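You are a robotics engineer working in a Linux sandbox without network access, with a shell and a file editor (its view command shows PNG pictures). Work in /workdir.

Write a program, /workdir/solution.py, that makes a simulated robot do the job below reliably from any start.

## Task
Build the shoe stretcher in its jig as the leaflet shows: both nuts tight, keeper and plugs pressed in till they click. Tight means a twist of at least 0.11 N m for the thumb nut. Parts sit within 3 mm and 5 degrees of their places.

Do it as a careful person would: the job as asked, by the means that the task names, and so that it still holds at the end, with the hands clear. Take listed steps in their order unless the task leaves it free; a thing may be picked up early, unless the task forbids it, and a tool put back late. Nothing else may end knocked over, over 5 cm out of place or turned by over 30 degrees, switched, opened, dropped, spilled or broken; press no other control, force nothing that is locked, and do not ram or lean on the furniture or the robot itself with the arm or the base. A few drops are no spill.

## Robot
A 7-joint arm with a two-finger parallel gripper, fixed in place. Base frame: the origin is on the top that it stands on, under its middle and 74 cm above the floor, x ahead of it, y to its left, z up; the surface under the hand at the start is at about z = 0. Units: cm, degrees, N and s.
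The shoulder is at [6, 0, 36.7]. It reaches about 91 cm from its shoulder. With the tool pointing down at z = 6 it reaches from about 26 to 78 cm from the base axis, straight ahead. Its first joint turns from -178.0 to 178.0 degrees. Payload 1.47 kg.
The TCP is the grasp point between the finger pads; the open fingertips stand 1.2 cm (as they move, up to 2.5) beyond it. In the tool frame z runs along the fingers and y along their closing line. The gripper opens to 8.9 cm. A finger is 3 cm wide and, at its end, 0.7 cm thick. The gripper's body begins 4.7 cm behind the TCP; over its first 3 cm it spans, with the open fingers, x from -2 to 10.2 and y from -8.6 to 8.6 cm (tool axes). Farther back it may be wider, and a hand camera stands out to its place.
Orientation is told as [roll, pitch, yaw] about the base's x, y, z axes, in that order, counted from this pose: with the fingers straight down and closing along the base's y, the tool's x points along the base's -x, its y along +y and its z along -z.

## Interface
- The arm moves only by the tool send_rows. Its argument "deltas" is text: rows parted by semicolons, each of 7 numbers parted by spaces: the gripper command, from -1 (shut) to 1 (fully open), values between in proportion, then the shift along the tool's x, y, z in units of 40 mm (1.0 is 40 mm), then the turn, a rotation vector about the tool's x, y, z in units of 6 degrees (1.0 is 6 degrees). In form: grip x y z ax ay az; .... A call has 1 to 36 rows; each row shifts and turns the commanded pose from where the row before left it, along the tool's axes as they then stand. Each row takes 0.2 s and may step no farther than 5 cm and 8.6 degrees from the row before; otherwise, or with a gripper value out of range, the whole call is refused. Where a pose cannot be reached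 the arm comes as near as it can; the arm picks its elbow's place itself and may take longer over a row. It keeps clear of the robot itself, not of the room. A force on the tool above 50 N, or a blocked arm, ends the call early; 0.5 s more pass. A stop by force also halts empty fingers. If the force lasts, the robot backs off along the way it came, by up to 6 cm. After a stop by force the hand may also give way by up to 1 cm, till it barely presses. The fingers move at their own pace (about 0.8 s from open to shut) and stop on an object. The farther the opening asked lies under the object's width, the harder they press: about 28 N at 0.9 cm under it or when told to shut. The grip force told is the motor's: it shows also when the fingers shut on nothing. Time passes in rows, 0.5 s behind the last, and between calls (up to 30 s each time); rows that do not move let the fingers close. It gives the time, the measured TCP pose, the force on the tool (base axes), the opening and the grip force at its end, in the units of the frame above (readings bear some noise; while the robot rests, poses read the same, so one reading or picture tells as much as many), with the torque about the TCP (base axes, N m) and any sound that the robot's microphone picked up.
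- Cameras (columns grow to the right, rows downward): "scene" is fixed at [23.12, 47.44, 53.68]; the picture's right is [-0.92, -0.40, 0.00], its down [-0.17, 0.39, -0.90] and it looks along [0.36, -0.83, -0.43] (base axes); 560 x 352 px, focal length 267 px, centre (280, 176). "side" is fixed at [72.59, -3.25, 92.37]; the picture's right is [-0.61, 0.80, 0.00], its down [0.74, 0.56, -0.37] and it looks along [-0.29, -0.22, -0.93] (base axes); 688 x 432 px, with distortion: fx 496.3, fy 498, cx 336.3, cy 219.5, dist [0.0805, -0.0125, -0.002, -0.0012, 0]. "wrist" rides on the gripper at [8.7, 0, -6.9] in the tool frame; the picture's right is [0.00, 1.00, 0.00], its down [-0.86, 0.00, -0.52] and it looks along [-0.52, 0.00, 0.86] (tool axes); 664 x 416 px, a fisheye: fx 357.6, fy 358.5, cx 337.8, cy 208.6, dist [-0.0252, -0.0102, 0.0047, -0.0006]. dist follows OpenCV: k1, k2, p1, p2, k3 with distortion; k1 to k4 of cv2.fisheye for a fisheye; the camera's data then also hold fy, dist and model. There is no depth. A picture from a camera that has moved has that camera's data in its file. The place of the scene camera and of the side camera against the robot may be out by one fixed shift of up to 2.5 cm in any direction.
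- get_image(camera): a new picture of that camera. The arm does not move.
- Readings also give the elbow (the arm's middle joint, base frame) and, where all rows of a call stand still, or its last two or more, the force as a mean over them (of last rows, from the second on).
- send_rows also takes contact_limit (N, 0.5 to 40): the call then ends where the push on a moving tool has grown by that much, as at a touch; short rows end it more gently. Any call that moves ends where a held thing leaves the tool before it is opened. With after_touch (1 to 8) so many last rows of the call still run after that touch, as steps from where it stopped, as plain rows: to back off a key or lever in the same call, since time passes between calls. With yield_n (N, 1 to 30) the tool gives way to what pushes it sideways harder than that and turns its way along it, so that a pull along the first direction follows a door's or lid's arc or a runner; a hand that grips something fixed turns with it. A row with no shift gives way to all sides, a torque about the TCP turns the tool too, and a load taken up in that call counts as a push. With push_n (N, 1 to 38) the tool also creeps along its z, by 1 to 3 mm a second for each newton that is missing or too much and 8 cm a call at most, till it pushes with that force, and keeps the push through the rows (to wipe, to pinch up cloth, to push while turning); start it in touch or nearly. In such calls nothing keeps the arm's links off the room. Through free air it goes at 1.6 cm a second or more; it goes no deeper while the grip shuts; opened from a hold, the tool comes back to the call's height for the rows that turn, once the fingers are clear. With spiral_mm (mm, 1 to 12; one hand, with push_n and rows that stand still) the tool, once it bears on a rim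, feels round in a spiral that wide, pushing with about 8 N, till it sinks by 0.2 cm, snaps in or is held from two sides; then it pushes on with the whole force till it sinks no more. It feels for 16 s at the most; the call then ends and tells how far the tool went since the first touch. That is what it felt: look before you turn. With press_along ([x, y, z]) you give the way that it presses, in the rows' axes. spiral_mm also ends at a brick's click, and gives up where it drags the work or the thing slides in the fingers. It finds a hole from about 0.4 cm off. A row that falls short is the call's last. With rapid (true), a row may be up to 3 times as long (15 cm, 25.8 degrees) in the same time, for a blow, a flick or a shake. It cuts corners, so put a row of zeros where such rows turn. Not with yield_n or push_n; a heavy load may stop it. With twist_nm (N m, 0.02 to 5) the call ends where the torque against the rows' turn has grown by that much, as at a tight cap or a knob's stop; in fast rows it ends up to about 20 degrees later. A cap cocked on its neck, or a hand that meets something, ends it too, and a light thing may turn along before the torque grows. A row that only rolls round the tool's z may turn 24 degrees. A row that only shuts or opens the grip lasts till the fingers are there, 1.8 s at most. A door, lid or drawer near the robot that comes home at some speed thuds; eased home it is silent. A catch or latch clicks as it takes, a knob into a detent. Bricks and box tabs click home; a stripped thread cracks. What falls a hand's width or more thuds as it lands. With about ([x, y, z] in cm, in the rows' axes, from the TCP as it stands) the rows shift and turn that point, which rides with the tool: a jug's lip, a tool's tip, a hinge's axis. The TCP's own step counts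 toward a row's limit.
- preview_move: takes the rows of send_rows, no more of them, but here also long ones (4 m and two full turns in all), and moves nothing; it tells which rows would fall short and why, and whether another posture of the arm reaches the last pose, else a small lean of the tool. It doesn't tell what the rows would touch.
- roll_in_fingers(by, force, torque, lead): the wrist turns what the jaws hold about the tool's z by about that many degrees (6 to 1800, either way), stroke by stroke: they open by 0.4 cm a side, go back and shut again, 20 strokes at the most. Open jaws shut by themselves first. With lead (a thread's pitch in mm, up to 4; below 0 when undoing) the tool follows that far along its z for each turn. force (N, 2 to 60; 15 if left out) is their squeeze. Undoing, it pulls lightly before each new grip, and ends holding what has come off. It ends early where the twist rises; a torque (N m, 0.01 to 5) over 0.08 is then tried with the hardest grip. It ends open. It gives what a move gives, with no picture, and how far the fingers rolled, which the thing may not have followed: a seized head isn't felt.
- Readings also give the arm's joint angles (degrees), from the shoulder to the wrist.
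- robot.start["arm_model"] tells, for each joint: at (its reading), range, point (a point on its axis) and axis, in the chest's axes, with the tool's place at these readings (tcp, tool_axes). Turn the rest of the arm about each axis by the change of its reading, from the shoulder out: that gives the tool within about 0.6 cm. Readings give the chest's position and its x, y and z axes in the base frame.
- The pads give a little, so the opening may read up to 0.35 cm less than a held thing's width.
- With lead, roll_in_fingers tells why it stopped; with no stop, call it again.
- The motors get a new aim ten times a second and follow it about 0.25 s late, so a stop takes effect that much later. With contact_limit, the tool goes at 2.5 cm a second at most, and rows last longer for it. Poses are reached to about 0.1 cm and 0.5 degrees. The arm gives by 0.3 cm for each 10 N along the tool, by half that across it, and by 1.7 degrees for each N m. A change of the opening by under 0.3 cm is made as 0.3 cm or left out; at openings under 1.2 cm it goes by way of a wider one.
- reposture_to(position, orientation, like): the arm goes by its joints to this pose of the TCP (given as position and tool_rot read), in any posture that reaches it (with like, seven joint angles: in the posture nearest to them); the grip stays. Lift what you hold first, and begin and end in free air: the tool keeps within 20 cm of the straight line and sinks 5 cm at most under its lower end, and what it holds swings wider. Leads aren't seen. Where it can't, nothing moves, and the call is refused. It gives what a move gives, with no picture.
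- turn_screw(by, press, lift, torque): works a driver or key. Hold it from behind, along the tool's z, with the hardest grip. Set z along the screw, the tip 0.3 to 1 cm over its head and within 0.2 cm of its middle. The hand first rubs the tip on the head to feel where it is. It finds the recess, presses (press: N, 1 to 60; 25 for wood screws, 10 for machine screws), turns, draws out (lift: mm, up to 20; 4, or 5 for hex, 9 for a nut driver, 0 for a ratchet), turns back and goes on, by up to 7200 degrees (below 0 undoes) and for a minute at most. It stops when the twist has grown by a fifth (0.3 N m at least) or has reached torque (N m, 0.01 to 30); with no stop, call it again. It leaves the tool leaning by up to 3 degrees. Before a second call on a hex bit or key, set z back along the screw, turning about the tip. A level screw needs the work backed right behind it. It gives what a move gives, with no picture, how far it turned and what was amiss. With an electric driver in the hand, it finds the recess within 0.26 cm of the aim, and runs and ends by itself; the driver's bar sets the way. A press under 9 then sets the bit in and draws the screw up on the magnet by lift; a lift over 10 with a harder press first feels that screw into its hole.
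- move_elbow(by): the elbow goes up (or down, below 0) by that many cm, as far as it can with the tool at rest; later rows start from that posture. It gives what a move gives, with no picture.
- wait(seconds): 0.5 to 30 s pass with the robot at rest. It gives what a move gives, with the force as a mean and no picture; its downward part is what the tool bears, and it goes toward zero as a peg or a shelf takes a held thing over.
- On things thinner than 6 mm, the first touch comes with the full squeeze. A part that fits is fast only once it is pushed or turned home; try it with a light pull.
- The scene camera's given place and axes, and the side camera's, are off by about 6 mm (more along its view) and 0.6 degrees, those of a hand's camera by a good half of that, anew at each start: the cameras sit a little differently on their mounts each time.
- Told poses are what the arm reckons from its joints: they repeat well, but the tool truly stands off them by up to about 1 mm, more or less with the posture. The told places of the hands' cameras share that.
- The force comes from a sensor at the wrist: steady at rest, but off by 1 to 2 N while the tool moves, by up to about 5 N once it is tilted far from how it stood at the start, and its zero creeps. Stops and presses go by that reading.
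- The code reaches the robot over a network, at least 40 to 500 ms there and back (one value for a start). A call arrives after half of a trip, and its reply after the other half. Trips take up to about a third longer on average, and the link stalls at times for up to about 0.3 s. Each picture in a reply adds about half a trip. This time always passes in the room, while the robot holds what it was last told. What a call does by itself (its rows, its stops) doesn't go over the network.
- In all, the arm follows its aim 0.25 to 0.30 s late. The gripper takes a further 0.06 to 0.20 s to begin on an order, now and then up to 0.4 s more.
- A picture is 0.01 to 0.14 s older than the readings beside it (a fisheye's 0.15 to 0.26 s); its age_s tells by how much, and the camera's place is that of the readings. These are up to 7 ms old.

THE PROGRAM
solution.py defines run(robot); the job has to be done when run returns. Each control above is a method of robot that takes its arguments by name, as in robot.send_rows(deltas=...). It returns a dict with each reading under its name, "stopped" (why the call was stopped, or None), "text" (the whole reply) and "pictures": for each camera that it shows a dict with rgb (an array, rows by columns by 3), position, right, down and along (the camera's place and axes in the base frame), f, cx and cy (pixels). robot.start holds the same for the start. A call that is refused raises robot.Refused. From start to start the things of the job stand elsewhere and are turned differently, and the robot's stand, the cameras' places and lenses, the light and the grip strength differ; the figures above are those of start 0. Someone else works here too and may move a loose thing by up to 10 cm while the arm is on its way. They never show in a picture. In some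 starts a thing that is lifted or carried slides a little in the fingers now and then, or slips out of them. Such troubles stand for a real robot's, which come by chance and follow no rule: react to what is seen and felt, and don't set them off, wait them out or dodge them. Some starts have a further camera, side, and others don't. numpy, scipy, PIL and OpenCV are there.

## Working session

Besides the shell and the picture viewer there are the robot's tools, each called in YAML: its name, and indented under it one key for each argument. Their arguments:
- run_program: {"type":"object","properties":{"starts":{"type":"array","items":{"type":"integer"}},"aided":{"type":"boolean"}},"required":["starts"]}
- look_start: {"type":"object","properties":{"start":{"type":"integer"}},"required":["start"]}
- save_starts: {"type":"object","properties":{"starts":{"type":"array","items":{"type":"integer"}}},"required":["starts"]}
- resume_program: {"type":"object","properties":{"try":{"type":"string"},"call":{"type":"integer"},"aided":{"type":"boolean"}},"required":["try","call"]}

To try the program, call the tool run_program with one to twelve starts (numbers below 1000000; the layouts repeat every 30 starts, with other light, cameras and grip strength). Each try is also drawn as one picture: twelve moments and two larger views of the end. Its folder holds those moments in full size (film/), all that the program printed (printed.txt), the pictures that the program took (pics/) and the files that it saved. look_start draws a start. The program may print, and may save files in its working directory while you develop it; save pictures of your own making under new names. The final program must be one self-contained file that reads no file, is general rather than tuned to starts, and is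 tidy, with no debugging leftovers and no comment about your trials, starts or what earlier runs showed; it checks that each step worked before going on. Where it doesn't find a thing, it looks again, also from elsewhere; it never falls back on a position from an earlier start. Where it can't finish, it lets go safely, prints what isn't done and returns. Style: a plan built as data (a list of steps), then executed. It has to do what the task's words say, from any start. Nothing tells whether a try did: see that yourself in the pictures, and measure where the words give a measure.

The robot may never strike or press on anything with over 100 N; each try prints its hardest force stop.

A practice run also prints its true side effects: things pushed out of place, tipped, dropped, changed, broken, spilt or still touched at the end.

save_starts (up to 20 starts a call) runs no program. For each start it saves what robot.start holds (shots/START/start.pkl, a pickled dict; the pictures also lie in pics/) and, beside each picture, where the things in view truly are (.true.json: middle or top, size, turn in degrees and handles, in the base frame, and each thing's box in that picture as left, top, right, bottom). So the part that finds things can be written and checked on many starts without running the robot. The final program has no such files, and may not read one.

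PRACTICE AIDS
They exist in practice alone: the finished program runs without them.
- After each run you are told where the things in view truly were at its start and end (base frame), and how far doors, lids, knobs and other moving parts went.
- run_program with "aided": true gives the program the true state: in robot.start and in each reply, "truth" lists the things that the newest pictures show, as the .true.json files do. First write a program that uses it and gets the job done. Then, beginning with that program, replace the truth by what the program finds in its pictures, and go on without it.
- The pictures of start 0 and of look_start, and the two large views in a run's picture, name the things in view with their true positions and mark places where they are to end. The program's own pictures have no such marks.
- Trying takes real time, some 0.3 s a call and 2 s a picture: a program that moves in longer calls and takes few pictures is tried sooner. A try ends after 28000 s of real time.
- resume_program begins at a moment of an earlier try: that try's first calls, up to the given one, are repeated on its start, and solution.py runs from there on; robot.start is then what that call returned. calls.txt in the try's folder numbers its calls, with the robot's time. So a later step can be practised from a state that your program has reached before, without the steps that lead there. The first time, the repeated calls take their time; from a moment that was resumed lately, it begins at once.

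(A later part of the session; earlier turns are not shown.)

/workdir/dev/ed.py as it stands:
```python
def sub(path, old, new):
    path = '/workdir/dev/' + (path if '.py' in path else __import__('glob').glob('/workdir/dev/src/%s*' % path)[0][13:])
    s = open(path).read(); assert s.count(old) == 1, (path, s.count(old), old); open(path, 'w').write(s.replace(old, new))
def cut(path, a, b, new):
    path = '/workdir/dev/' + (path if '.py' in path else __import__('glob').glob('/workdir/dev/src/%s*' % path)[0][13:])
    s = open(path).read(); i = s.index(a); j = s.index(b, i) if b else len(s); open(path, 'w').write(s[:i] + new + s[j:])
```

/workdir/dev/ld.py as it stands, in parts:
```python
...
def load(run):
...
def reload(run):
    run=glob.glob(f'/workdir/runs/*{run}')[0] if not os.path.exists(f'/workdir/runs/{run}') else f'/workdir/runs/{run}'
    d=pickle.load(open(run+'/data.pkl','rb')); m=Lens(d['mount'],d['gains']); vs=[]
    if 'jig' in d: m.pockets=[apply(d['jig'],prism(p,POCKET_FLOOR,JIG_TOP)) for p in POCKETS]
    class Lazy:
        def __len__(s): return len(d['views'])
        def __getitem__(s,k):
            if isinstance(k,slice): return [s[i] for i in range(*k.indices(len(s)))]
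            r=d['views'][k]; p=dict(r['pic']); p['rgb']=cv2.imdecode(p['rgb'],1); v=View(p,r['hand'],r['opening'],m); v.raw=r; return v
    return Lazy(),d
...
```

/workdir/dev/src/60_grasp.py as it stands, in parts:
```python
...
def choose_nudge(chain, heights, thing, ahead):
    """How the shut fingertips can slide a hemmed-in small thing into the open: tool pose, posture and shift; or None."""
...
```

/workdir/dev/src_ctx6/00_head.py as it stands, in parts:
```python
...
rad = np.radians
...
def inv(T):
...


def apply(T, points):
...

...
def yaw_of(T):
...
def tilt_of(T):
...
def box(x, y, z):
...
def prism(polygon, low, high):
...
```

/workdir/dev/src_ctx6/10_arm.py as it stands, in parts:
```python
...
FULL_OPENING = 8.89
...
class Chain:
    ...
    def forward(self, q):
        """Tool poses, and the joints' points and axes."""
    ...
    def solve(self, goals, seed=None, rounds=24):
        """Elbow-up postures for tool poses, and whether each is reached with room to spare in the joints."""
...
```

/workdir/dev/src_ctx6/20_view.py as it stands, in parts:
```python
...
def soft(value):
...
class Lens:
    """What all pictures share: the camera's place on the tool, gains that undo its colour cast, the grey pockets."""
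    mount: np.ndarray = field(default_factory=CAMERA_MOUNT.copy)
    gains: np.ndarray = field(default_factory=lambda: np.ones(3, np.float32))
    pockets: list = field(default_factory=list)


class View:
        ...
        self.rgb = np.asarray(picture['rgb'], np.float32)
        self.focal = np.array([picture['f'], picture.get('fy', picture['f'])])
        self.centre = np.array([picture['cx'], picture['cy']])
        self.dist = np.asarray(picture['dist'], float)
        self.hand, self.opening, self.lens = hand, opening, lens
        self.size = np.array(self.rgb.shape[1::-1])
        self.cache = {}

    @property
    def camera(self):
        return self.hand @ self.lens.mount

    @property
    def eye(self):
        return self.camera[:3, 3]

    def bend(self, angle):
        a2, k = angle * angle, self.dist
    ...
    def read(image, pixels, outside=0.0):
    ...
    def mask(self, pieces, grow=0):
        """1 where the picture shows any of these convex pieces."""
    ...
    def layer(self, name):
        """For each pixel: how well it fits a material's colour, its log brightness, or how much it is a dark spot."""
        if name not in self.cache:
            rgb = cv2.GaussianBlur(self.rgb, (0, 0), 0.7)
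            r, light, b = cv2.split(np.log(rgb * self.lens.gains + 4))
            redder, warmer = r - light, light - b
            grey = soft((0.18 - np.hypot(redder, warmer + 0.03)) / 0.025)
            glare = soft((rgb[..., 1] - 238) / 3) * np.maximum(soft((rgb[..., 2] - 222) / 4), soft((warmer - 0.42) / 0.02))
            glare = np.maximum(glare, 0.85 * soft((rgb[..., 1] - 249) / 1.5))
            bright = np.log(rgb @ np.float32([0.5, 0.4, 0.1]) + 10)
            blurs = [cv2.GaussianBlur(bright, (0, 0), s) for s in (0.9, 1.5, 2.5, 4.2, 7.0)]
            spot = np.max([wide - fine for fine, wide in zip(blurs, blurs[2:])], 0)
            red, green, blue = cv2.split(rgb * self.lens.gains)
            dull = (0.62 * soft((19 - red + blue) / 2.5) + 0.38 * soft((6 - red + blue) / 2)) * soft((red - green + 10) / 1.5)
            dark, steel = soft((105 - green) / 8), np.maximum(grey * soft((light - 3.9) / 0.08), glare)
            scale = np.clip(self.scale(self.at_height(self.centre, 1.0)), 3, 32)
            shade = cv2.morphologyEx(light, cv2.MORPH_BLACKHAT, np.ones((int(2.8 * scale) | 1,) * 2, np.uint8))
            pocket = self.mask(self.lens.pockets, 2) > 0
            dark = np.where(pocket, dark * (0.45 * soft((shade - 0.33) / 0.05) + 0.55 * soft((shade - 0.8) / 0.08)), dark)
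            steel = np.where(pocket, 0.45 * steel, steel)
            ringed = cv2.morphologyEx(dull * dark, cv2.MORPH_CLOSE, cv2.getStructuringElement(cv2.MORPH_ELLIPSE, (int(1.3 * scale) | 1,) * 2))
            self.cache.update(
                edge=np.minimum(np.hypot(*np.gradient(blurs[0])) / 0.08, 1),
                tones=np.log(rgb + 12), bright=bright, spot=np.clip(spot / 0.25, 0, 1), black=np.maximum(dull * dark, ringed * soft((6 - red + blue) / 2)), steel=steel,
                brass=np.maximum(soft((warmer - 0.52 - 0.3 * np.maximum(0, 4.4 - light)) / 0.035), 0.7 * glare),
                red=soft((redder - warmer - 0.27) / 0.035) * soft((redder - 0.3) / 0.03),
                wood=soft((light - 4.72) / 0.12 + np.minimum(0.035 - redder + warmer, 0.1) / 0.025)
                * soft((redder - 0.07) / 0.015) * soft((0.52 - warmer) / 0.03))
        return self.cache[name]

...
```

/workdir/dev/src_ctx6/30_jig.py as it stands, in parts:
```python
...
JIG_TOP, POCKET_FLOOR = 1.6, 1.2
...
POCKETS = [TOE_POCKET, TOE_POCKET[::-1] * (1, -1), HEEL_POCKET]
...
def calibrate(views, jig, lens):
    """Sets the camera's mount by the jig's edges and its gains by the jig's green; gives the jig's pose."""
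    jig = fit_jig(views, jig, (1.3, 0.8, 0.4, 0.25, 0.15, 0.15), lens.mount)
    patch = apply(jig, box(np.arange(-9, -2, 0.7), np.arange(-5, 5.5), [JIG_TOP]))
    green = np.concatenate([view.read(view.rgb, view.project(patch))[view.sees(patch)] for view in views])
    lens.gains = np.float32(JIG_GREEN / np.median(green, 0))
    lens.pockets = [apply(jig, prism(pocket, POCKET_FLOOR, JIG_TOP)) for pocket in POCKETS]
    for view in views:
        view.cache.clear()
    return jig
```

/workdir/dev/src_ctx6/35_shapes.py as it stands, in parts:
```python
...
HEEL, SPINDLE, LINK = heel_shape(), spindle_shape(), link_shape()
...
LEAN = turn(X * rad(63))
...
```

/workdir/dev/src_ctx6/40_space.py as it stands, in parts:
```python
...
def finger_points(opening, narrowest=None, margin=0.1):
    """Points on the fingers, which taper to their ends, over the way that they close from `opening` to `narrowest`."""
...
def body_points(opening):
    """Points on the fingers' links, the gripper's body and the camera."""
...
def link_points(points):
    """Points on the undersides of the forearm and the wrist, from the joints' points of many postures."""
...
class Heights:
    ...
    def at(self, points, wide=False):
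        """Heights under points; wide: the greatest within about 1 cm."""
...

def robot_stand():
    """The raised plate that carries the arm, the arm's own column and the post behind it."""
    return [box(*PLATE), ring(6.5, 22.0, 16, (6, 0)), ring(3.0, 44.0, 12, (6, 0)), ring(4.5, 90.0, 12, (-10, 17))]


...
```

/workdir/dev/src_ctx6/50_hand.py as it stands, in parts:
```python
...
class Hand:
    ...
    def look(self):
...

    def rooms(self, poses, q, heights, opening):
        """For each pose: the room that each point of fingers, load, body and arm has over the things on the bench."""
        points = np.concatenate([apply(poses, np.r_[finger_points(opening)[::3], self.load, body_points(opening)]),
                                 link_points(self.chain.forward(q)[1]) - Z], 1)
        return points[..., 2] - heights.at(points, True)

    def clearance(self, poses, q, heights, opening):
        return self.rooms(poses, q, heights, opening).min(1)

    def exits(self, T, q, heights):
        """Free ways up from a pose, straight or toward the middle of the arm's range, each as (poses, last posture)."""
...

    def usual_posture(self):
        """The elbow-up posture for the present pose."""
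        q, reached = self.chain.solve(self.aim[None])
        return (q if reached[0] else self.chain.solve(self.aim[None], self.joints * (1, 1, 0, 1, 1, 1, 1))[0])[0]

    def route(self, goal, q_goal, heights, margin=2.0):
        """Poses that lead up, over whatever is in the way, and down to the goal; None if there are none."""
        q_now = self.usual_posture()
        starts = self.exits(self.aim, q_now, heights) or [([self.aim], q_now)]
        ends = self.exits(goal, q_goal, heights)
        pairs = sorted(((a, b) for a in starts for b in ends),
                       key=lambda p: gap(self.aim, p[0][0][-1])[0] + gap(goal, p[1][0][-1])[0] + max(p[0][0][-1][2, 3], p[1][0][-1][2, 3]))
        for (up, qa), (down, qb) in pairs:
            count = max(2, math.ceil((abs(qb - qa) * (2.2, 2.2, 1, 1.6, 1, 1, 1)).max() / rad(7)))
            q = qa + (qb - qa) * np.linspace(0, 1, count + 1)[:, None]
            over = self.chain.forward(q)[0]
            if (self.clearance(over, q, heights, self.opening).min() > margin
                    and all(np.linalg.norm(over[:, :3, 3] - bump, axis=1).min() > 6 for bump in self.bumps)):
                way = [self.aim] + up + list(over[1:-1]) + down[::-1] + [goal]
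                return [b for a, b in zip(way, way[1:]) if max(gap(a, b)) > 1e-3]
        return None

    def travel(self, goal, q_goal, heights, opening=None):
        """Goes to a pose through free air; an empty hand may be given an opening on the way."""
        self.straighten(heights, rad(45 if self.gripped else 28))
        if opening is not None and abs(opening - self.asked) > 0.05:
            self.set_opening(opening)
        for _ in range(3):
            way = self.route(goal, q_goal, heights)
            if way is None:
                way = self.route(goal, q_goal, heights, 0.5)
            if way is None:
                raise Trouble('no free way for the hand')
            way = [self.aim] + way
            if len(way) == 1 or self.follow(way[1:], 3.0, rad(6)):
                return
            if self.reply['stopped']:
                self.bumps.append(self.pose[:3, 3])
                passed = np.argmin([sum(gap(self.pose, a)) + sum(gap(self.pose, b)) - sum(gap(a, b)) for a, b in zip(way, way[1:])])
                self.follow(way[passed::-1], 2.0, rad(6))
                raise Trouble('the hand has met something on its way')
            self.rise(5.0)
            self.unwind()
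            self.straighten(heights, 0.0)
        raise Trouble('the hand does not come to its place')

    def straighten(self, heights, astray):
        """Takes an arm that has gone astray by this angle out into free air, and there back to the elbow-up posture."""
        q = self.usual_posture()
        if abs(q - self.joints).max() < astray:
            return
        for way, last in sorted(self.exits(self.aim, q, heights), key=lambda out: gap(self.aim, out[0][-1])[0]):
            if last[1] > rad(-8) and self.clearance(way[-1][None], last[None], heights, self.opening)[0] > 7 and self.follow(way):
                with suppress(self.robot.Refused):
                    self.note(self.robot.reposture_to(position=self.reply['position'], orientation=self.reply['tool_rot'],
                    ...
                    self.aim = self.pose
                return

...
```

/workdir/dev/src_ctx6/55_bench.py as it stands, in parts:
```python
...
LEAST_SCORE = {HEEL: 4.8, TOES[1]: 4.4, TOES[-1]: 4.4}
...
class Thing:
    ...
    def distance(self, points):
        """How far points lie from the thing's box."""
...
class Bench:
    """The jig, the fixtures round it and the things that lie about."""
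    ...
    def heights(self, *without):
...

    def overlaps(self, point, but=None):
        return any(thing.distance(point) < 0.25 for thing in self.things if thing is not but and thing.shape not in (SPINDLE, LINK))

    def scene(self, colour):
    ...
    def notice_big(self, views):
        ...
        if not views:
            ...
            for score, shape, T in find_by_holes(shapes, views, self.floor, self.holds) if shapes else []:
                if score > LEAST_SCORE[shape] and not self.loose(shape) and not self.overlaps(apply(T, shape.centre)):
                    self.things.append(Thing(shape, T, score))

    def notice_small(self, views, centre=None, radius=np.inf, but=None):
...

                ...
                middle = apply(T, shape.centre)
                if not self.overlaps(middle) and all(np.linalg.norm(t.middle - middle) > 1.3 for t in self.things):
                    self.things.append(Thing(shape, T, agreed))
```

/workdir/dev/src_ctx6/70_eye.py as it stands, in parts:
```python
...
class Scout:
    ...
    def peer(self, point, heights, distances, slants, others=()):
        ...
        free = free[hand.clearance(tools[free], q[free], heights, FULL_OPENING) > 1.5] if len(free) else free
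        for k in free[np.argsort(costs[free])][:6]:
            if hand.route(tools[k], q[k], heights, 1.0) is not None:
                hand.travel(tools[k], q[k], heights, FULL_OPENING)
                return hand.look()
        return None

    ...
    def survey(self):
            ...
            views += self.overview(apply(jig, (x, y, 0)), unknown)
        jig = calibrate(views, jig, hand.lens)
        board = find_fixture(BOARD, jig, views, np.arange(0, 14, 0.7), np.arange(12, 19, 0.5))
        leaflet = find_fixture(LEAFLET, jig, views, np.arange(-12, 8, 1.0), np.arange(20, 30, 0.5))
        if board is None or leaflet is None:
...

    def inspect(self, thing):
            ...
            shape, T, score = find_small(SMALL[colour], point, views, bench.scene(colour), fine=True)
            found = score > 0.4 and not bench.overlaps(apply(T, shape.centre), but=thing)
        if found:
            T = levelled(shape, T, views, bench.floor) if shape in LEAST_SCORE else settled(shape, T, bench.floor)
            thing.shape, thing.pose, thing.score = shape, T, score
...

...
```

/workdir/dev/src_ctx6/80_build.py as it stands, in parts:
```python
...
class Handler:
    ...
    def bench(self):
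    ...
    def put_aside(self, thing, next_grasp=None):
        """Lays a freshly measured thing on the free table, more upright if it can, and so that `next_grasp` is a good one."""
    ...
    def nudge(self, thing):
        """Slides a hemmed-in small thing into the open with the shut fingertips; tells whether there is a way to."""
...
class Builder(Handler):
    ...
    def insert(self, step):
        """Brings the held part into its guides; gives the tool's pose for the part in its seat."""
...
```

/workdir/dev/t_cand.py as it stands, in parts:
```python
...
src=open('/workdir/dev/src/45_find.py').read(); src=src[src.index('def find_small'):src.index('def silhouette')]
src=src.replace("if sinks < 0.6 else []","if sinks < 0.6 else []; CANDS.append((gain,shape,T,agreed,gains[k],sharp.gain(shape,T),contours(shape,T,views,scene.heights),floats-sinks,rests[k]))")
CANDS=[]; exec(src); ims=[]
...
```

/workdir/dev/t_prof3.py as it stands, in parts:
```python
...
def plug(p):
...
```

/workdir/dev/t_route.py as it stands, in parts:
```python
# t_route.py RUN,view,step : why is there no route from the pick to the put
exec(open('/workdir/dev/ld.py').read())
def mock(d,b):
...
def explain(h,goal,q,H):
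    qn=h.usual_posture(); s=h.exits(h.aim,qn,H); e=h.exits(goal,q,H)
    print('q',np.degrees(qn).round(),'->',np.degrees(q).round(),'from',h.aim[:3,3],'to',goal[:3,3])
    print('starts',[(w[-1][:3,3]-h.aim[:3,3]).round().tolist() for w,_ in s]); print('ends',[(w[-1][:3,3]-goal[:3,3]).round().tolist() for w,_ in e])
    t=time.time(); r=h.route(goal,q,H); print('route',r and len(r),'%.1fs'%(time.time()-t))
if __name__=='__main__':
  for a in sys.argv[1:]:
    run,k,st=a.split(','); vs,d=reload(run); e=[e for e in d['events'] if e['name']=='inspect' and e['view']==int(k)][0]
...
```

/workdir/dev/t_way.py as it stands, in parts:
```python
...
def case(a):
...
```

View /workdir/dev/o.png

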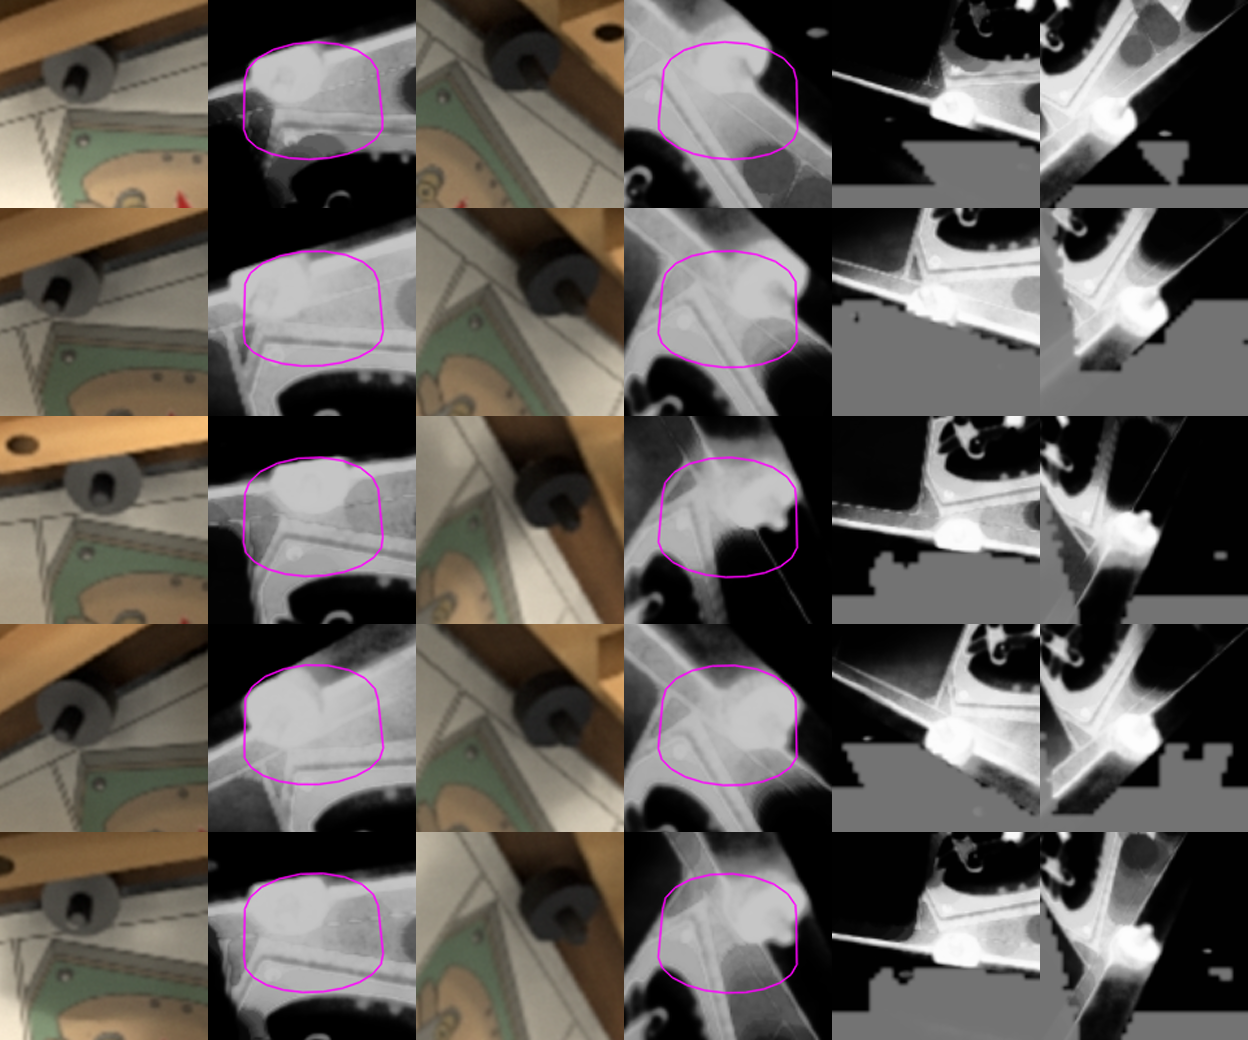

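```bash
cd /workdir/dev; export OMP_NUM_THREADS=1; cat > /tmp/e2.py <<'EOF'
import sys; sys.path.insert(0,'/workdir/dev')
from ed import *
sub('20', "gains that undo its colour cast, the grey pockets.", "gains that undo its colour cast, grey patches.")
sub('20', "    pockets: list = field(default_factory=list)", "    greys: list = field(default_factory=list)")
sub('20', """            pocket = self.mask(self.lens.pockets, 2) > 0
            dark = np.where(pocket, dark * (0.45 * soft((shade - 0.33) / 0.05) + 0.55 * soft((shade - 0.8) / 0.08)), dark)
            steel = np.where(pocket, 0.45 * steel, steel)
""", """            on_grey = self.mask(self.lens.greys, 2) > 0
            dark = np.where(on_grey, dark * (0.45 * soft((shade - 0.33) / 0.05) + 0.55 * soft((shade - 0.8) / 0.08)), dark)
            steel = np.where(on_grey, 0.45 * steel, steel)
""")
sub('30', """    lens.pockets = [apply(jig, prism(pocket, POCKET_FLOOR, JIG_TOP)) for pocket in POCKETS]
""", "")
sub('55', """    @property
    def floor(self):""", """    def greys(self):
        \"\"\"Pieces that cover the jig's pockets and the leaflet, which in the shade look much like a plug.\"\"\"
        return ([apply(self.jig, prism(pocket, POCKET_FLOOR, JIG_TOP)) for pocket in POCKETS]
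                + [apply(self.leaflet, box((x, x + 3), ys, [0]) @ LEAN.T) for x in range(-21, 21, 3) for ys in ((0, 4), (4, 10))])

    @property
    def floor(self):""")
sub('70', """        jig = calibrate(views, jig, hand.lens)
        self.bench = Bench(jig, board, leaflet)
""", """        self.bench = Bench(calibrate(views, jig, hand.lens), board, leaflet)
        hand.lens.greys = self.bench.greys()
""")
sub('45', "if sinks < 0.6 else []", "if sinks < 0.6 and (shape.grips or agreed > 0.45) else []")
sub('ld.py', "    if 'jig' in d: m.pockets=[apply(d['jig'],prism(p,POCKET_FLOOR,JIG_TOP)) for p in POCKETS]", "    if 'leaflet' in d: m.greys=Bench(d['jig'],d['board'],d['leaflet']).greys()")
sub('t_cand.py', 'src.replace("if sinks < 0.6 else []","if sinks < 0.6 else []; CANDS', 'src.replace("0.45) else []","0.45) else []; CANDS')
EOF
python /tmp/e2.py; grep -n pockets src/*.py ld.py reg; timeout 300 python t_cand.py 023_start3,77 023_start3,109 023_start3,151 023_start3,184 023_start3,203 | awk '/^023/{n=0} n++<4'; cat reg | head -40
```

```text
src/55_bench.py:45:        """Pieces that cover the jig's pockets and the leaflet, which in the shade look much like a plug."""
src/80_build.py:207:        """Refines the poses of the jig or of wooden parts in their pockets, which may have moved by about `shift`."""
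023_start3,77
  2.30 plug tilt 51 at [ 2.87 23.78  0.91] agreed 0.55 coarse 1.13 sharp 1.22 cont 2.72 unsup 0.00 rest 1
  2.24 plug tilt 51 at [ 2.87 23.78  0.92] agreed 0.57 coarse 1.18 sharp 1.23 cont 2.49 unsup 0.00 rest 1
  1.91 plug tilt 93 at [ 2.88 23.81  0.84] agreed 0.54 coarse 1.11 sharp 1.21 cont 1.46 unsup 0.00 rest 1
023_start3,109
  2.73 plug tilt 51 at [ 2.79 23.88  0.84] agreed 0.56 coarse 1.51 sharp 1.55 cont 3.21 unsup -0.05 rest 1
  2.67 plug tilt 143 at [ 2.66 23.98  0.71] agreed 0.57 coarse 1.52 sharp 1.55 cont 2.93 unsup -0.03 rest 1
  2.55 plug tilt 51 at [ 2.82 23.85  0.9 ] agreed 0.58 coarse 1.52 sharp 1.52 cont 2.52 unsup 0.00 rest 1
023_start3,151
  2.17 plug tilt 51 at [ 2.68 23.91  0.84] agreed 0.53 coarse 1.26 sharp 1.27 cont 2.31 unsup -0.06 rest 1
  1.81 plug tilt 171 at [ 2.62 23.95  0.81] agreed 0.42 coarse 1.24 sharp 1.26 cont 1.07 unsup 0.00 rest 1
  1.79 plug tilt 71 at [ 2.85 23.83  0.93] agreed 0.49 coarse 1.26 sharp 1.25 cont 1.31 unsup 0.00 rest 0
023_start3,184
  4.40 plug tilt 152 at [ 2.62 24.01  0.69] agreed 0.73 coarse 1.90 sharp 1.94 cont 7.47 unsup -0.00 rest 0
  3.46 plug tilt 143 at [ 2.61 24.    0.7 ] agreed 0.69 coarse 1.87 sharp 1.93 cont 4.22 unsup -0.04 rest 1
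  2.84 plug tilt 51 at [ 2.61 23.91  0.81] agreed 0.65 coarse 1.86 sharp 1.91 cont 2.39 unsup -0.08 rest 1
023_start3,203
  2.17 plug tilt 51 at [ 2.74 23.89  0.93] agreed 0.51 coarse 1.10 sharp 1.12 cont 2.67 unsup 0.00 rest 1
  2.16 plug tilt 51 at [ 2.78 23.93  0.95] agreed 0.49 coarse 1.11 sharp 1.13 cont 2.62 unsup 0.00 rest 1
  2.04 plug tilt 68 at [ 2.89 23.8   1.05] agreed 0.53 coarse 1.15 sharp 1.16 cont 2.38 unsup 0.00 rest 0
#!/bin/bash
export OMP_NUM_THREADS=1; cd /workdir/dev
(timeout 250 python t_fine.py plug > /tmp/r1) & (timeout 250 python t_fine.py nut > /tmp/r2;  timeout 250 python t_fine.py keeper > /tmp/r3); wait; cat /tmp/r1 /tmp/r2 /tmp/r3 | cut -c1-110;  timeout 400 python t_insp.py "$@"
```

View /workdir/dev/o.png

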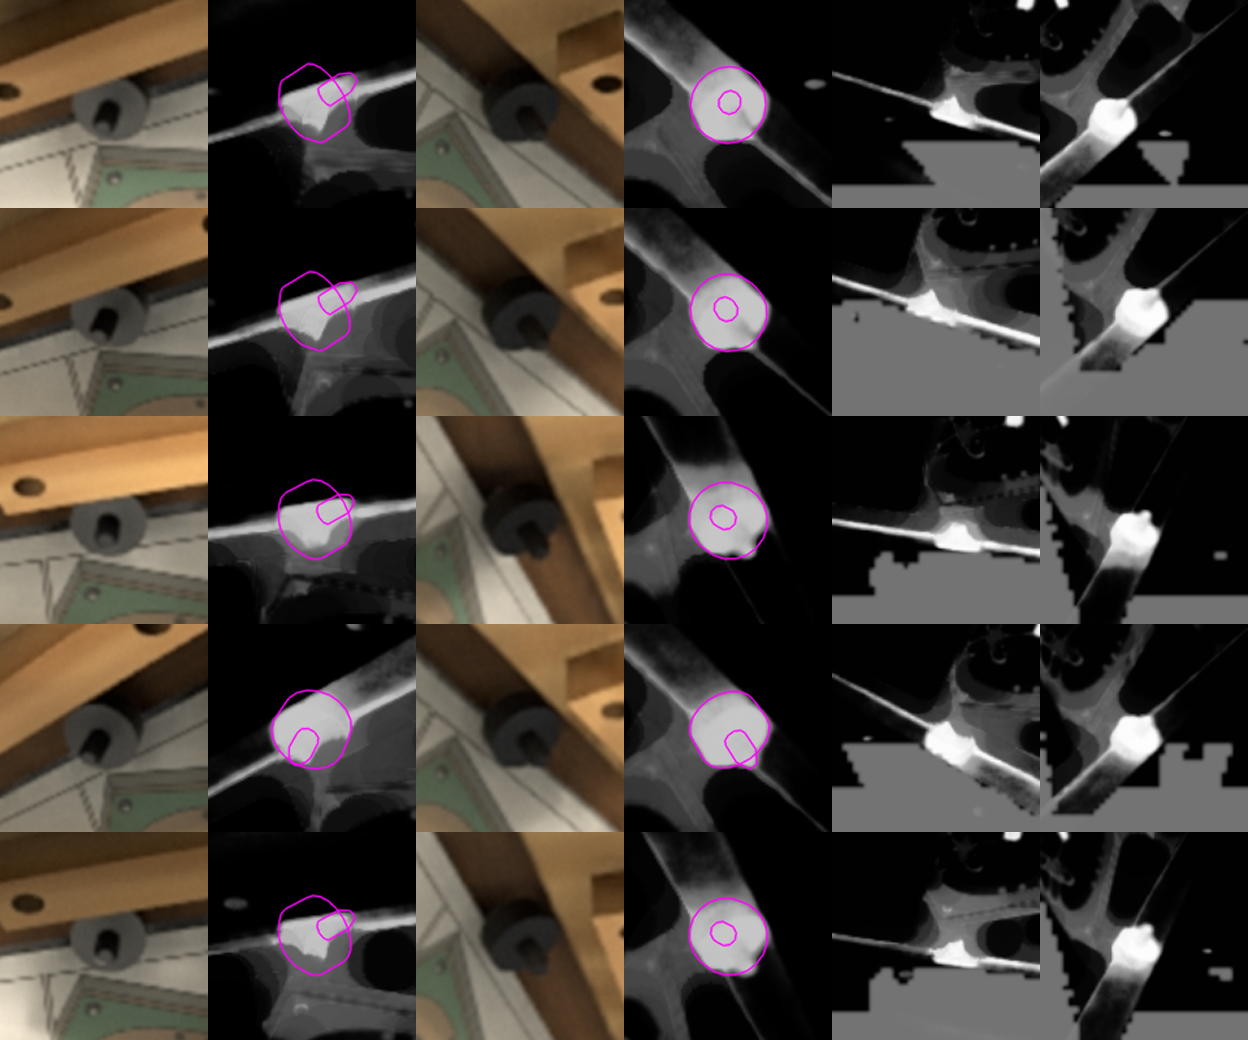

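```bash
cd /workdir/dev; export OMP_NUM_THREADS=1; cat > /tmp/e3.py <<'EOF'
import sys; sys.path.insert(0,'/workdir/dev')
from ed import *
cut('50', "    def rooms(self, poses, q, heights, opening):", "    def clearance(", '''    def hull(self, poses, q, opening):
        """For each pose and posture: points on the fingers, the load, the hand's body and the arm."""
        return np.concatenate([apply(poses, np.r_[finger_points(opening)[::3], self.load, body_points(opening)]),
                               link_points(self.chain.forward(q)[1]) - Z], 1)

    def rooms(self, poses, q, heights, opening):
        points = self.hull(poses, q, opening)
        return points[..., 2] - heights.at(points, True)

''')
sub('50', '''    def travel(self, goal, q_goal, heights, opening=None):''', '''    def detour(self, goal, q_goal, heights):
        """Poses of a way to the goal that is found by trying postures at random; None if none is found.

        A point of the robot that is close to something at either end may stay as close while it is near that end.
        """
        chain = self.chain
        poses = np.array([self.aim, goal])
        ends = chain.solve(poses, np.array([self.joints, q_goal]))[0]
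        at_ends = self.hull(poses, ends, self.opening)

        def free(q):
            poses = chain.forward(q)[0]
            points, ok = self.hull(poses, q, self.opening), poses[:, 2, 2] < 0
            for wide, need in ((True, 1.0), (False, 0.5)):
                for end in at_ends:
                    need = np.where(np.linalg.norm(points - end, axis=2) < 6, np.minimum(need, end[:, 2] - heights.at(end, wide) - 0.1), need)
                ok &= (points[..., 2] - heights.at(points, wide) > need).all(1)
            return ok & [all(np.linalg.norm(T[:3, 3] - bump) > 6 for bump in self.bumps) for T in poses]

        way = joint_way(ends, free)
        return way if way is None else list(chain.forward(way)[0]) + [goal]

    def travel(self, goal, q_goal, heights, opening=None):''')
sub('50', '''            way = self.route(goal, q_goal, heights)
            if way is None:
                way = self.route(goal, q_goal, heights, 0.5)
            if way is None:
''', '''            way = self.route(goal, q_goal, heights)
            if way is None:
                way = self.detour(goal, q_goal, heights)
            if way is None:
''')
sub('40', '''def robot_stand():''', '''SWEEP = np.array([2.2, 2.2, 1, 1.6, 1, 1, 1])  # how far each joint moves the hand, against the others
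POSTURES = rad([(-170, -15, 0, 45, -170, -90, -165), (170, 80, 0, 160, 170, 110, 165)])


def joint_line(a, b, step):
    """Postures on the straight way from a to b, without a."""
    count = max(1, math.ceil((abs(b - a) * SWEEP).max() / step))
    return a + (b - a) * np.arange(1, count + 1)[:, None] / count


def joint_way(ends, free):
    """Postures that join two ends and pass the test `free`, found by growing a tree from each; or None."""
    dice, trees = np.random.default_rng(0), [([end], [None]) for end in ends]

    def grow(tree, aim, most):
        nodes, parents = tree
        near = np.linalg.norm((np.array(nodes) - aim) * SWEEP, axis=1).argmin()
        line = joint_line(nodes[near], aim, rad(2))[:most]
        for part in np.split(line, np.arange(4, len(line), 12)):
            count = np.r_[free(part), False].argmin()
            if count:
                nodes.append(part[count - 1])
                parents.append(near)
                near = len(nodes) - 1
            if count < len(part):
                break
        return nodes[near]

    def branch(tree):
        nodes, parents = tree
        chain = [len(nodes) - 1]
        while parents[chain[-1]] is not None:
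            chain.append(parents[chain[-1]])
        return [nodes[k] for k in chain]

    for count in range(1200):
        first, second = trees[count % 2], trees[1 - count % 2]
        aim = np.clip(dice.choice(first[0]) + dice.normal(0, 0.5, 7) / SWEEP, *POSTURES)
        tip = grow(first, aim, 28)
        if tip is first[0][-1] and np.allclose(grow(second, tip, None), tip):
            nodes, way = branch(trees[0])[::-1] + branch(trees[1]), [ends[0]]
            while len(nodes) > 1:
                far = next(k for k in range(len(nodes) - 1, 0, -1) if k == 1 or free(joint_line(nodes[0], nodes[k], rad(2))).all())
                way, nodes = way + list(joint_line(nodes[0], nodes[far], rad(3))), nodes[far:]
            return np.array(way[1:])
    return None


def robot_stand():''')
sub('50', '''            count = max(2, math.ceil((abs(qb - qa) * (2.2, 2.2, 1, 1.6, 1, 1, 1)).max() / rad(7)))
            q = qa + (qb - qa) * np.linspace(0, 1, count + 1)[:, None]
''', '''            q = np.r_[[qa], joint_line(qa, qb, rad(7))]
''')
sub('70', '''        for k in free[np.argsort(costs[free])][:6]:
            if hand.route(tools[k], q[k], heights, 1.0) is not None:
                hand.travel(tools[k], q[k], heights, FULL_OPENING)
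                return hand.look()
''', '''        best = free[np.argsort(costs[free])]
        for plan, k in [(hand.route, k) for k in best[:6]] + [(hand.detour, k) for k in best[:1]]:
            if plan(tools[k], q[k], heights) is not None:
                hand.travel(tools[k], q[k], heights, FULL_OPENING)
                return hand.look()
''')
sub('t_route.py', "    t=time.time(); r=h.route(goal,q,H); print('route',r and len(r),'%.1fs'%(time.time()-t))", """    t=time.time(); r=h.route(goal,q,H); print('route',r and len(r),'%.1fs'%(time.time()-t))
    t=time.time(); r=h.detour(goal,q,H); print('detour',r and len(r),'%.1fs'%(time.time()-t))
    if r: print(np.array([np.r_[T[:3,3],180-np.degrees(tilt_of(T))] for T in r[::5]]).round(1).tolist())""")
EOF
python /tmp/e3.py;  timeout 300 python t_route.py 023_start14,24,2 023_start9,10,aside 023_start9,15,aside; python - <<'EOF'
import pickle; d=pickle.load(open('/workdir/runs/023_start3/data.pkl','rb')); print(d['arm']['arm_model']['range'])
EOF
```

```text
q [ 49.  12.   0. 158.  21.  35.   9.] -> [ 76.  43.   0. 110.  66.   6. 102.] from [18.436 18.764  6.589] to [24.428 56.824  7.828]
starts []
ends [[-2.0, -8.0, 4.0], [-2.0, -8.0, 13.0], [-2.0, -8.0, 28.0], [0.0, 0.0, 0.0], [0.0, 0.0, 4.0], [0.0, 0.0, 8.0], [0.0, 0.0, 13.0], [0.0, 0.0, 20.0], [0.0, 0.0, 28.0], [0.0, 0.0, 36.0], [-2.0, -8.0, 4.0], [-2.0, -8.0, 6.0], [-2.0, -8.0, 8.0], [-2.0, -8.0, 13.0], [-2.0, -8.0, 20.0], [-2.0, -8.0, 30.0]]
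route None 0.1s
detour 50 0.1s
[[19.0, 19.4, 6.7, 24.0], [22.0, 22.1, 7.4, 19.2], [25.1, 24.5, 8.4, 15.5], [28.4, 26.5, 9.7, 13.8], [31.4, 31.6, 11.0, 13.1], [32.9, 39.5, 12.4, 15.3], [32.6, 47.8, 14.2, 20.4], [30.6, 56.1, 16.4, 27.0], [28.3, 57.7, 13.9, 27.0], [25.9, 57.3, 10.1, 25.6]]
q [ 118.   19.    0.  143.  118.    9. -135.] -> [ -8.  29.   0. 153. -21. -27.  -2.] from [-9.676 35.736  7.626] to [47.785  0.535  7.75 ]
starts []
ends [[0.0, 0.0, 0.0], [0.0, 0.0, 4.0], [0.0, 0.0, 8.0], [0.0, 0.0, 13.0], [8.0, 0.0, 30.0]]
route None 0.0s
detour 80 0.4s
[[-8.6, 36.4, 7.9, 24.2], [-2.9, 39.4, 9.3, 26.3], [3.4, 41.3, 10.7, 28.5], [10.2, 41.9, 12.2, 30.7], [15.7, 41.3, 12.6, 31.4], [20.0, 40.0, 12.2, 30.9], [24.2, 38.2, 11.9, 30.5], [28.2, 36.0, 11.5, 30.0], [32.0, 33.3, 11.2, 29.5], [35.4, 30.3, 10.8, 29.1], [38.4, 26.9, 10.5, 28.6], [41.1, 23.2, 10.1, 28.1], [43.3, 19.2, 9.8, 27.7], [45.1, 15.0, 9.4, 27.2], [46.6, 9.9, 8.9, 26.5], [47.6, 4.1, 8.2, 25.6]]
q [ 97.  24.   0. 158. -36. -27.  -3.] -> [ -9.  30.   0. 154. -21. -28.  -3.] from [-9.047 35.373  7.759] to [47.304  0.406  7.518]
starts [[-3.0, 7.0, 4.0]]
ends [[0.0, 0.0, 0.0], [0.0, 0.0, 4.0], [0.0, 0.0, 8.0], [0.0, 0.0, 13.0], [8.0, 0.0, 13.0]]
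route 38 0.0s
detour 80 0.3s
[[-8.0, 36.2, 8.1, 25.8], [-2.3, 39.5, 9.7, 28.3], [4.2, 41.8, 11.3, 31.0], [11.1, 42.8, 13.1, 33.8], [17.3, 42.2, 14.0, 35.1], [21.8, 40.6, 13.4, 34.3], [26.2, 38.4, 12.8, 33.4], [30.3, 35.8, 12.3, 32.5], [34.0, 32.7, 11.7, 31.6], [37.3, 29.2, 11.1, 30.7], [40.2, 25.4, 10.6, 29.8], [42.7, 21.3, 10.0, 29.0], [44.6, 17.0, 9.5, 28.1], [46.1, 12.5, 8.9, 27.2], [47.0, 7.9, 8.4, 26.4], [47.3, 3.2, 7.8, 25.5]]
[[-175.0, 175.0], [-116.0, 118.0], [-175.0, 175.0], [-3.0, 181.0], [-175.0, 175.0], [-95.0, 178.0], [-175.0, 175.0]]
```

```bash
cd /workdir/dev; export OMP_NUM_THREADS=1; cat > /tmp/e4.py <<'EOF'
import sys; sys.path.insert(0,'/workdir/dev')
from ed import *
sub('50', "((True, 1.0), (False, 0.5))", "((True, 2.0), (False, 0.5))")
cut('50', "    def usual_posture(self):", "        starts = self.exits(", '''    def route(self, goal, q_goal, heights):
        """Poses that lead up, over whatever is in the way, and down to the goal; None if there are none."""
        q_now = self.chain.solve(self.aim[None], self.joints * (1, 1, 0, 1, 1, 1, 1))[0][0]
''')
sub('50', "self.opening).min() > margin", "self.opening).min() > 2.0")
sub('50', """        q = self.usual_posture()
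        if abs(q - self.joints).max() < astray:
""", """        q, reached = (answer[0] for answer in self.chain.solve(self.aim[None]))
        if not reached:
            q = self.chain.solve(self.aim[None], self.joints * (1, 1, 0, 1, 1, 1, 1))[0][0]
        if abs(q - self.joints).max() < astray:
""")
sub('t_route.py', "qn=h.usual_posture()", "qn=h.chain.solve(h.aim[None],h.joints)[0][0]")
EOF
python /tmp/e4.py;  timeout 300 python t_route.py 023_start14,24,2 023_start9,10,aside | grep -v '^\[\|^ends'; cat > t_x.py <<'EOF'
exec(open('/workdir/dev/t_way.py').read().split("if __name__")[0]); exec(open('/workdir/dev/t_route.py').read().split("if __name__")[0].split('\n',2)[2])
for a in sys.argv[1:]:
    b,me,views,chain,d=case(a); B,h=mock(d,b); print(a,me in b.things,apply(inv(b.jig),me.middle),np.degrees(tilt_of(me.pose)))
    B.take=lambda th,gr:print('grasp',gr.cost,gr.opening,180-np.degrees(tilt_of(gr.pick))); B.set_down=lambda *a:None
    B.nudge=lambda th:print('nudge',(choose_nudge(chain,b.heights(th),th,yaw_of(b.jig)) or [None])[-1]) or 1
    B.put_aside(me); B.nudge(me)
EOF
timeout 400 python t_x.py 023_start3,77 023_start3,109 023_start3,151 023_start3,184 023_start3,203
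```

```text
q [ 49.  12.  -0. 158.  21.  35.   9.] -> [ 76.  43.   0. 110.  66.   6. 102.] from [18.436 18.764  6.589] to [24.428 56.824  7.828]
starts []
route None 0.1s
detour 38 0.2s
q [ 96.  24.   0. 155. -44. -23.   4.] -> [ -8.  29.   0. 153. -21. -27.  -2.] from [-9.676 35.736  7.626] to [47.785  0.535  7.75 ]
starts [[-3.0, 7.0, 4.0]]
route 39 0.0s
detour 92 0.2s
023_start3,77 True [ 2.866 23.778  0.991] 50.99317833057718
nudge [25.4   -0.054  0.   ]
nudge [25.4   -0.054  0.   ]
023_start3,109 True [ 2.791 23.875  0.923] 50.935710503619255
nudge [25.4   -0.054  0.   ]
nudge [25.4   -0.054  0.   ]
023_start3,151 False [ 3.375 23.308  2.006] 51.007607789783535
grasp 3.0608389036592065 3.26 46.19114882927076
nudge None
023_start3,184 False [ 2.859 23.426  1.555] 171.00333166735052
grasp 3.955643074248374 3.26 33.765222839826606
nudge None
023_start3,203 False [ 3.354 23.373  1.97 ] 50.99591177058172
nudge None
nudge None
```

```bash
cd /workdir/dev; export OMP_NUM_THREADS=1; cat > /tmp/e5.py <<'EOF'
import sys; sys.path.insert(0,'/workdir/dev')
from ed import *
sub('55', '''    def overlaps(self, point, but=None):
        return any(thing.distance(point) < 0.25 for thing in self.things if thing is not but and thing.shape not in (SPINDLE, LINK))
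''', '''    def things_at(self, point):
        return [thing for thing in self.things if thing.shape not in (SPINDLE, LINK) and thing.distance(point) < 0.25]
''')
sub('55', "not self.overlaps(apply(T, shape.centre))", "not self.things_at(apply(T, shape.centre))")
sub('55', "not self.overlaps(middle)", "not self.things_at(middle)")
sub('70', '''            found = score > 0.4 and not bench.overlaps(apply(T, shape.centre), but=thing)
        if found:
''', '''            twins = [other for other in bench.things_at(apply(T, shape.centre)) if other is not thing] if shape else []
            found = score > 0.4 and not any(other.fitted or other.shape in LEAST_SCORE for other in twins)
            bench.things = [other for other in bench.things if not (found and other in twins)]
        if found:
''')
EOF
python /tmp/e5.py; grep -n overlaps src/*.py *.py | head; timeout 560 python t_insp.py '022*' '023*' | tail -40 | cut -c1-170
```

```text
022_start2 63 false spacer [37.  12.1  0.7]
022_start8 57 bad plug t142 true bunion plug t96 d[-0.03  0.08  0.19]
022_start8 70 bad plug t63 true bunion plug t93 d[0.15 0.21 0.  ]
023_start3 77 bad plug t50 true bunion plug t151 d[-0.05 -0.11 -0.33]
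023_start3 151 bad plug t50 true bunion plug t151 d[ 0.14 -0.24 -0.4 ]
023_start6 104 bad plug t171 true bunion plug t9 d[-0.07 -0.01  0.2 ]
Counter({'ok': 142, 'none': 22, 'bad': 5, 'false': 1}) mean dp 0.082 dt 0.1
```

```bash
cd /workdir/dev; ./mk
```

```text
(no output)
```

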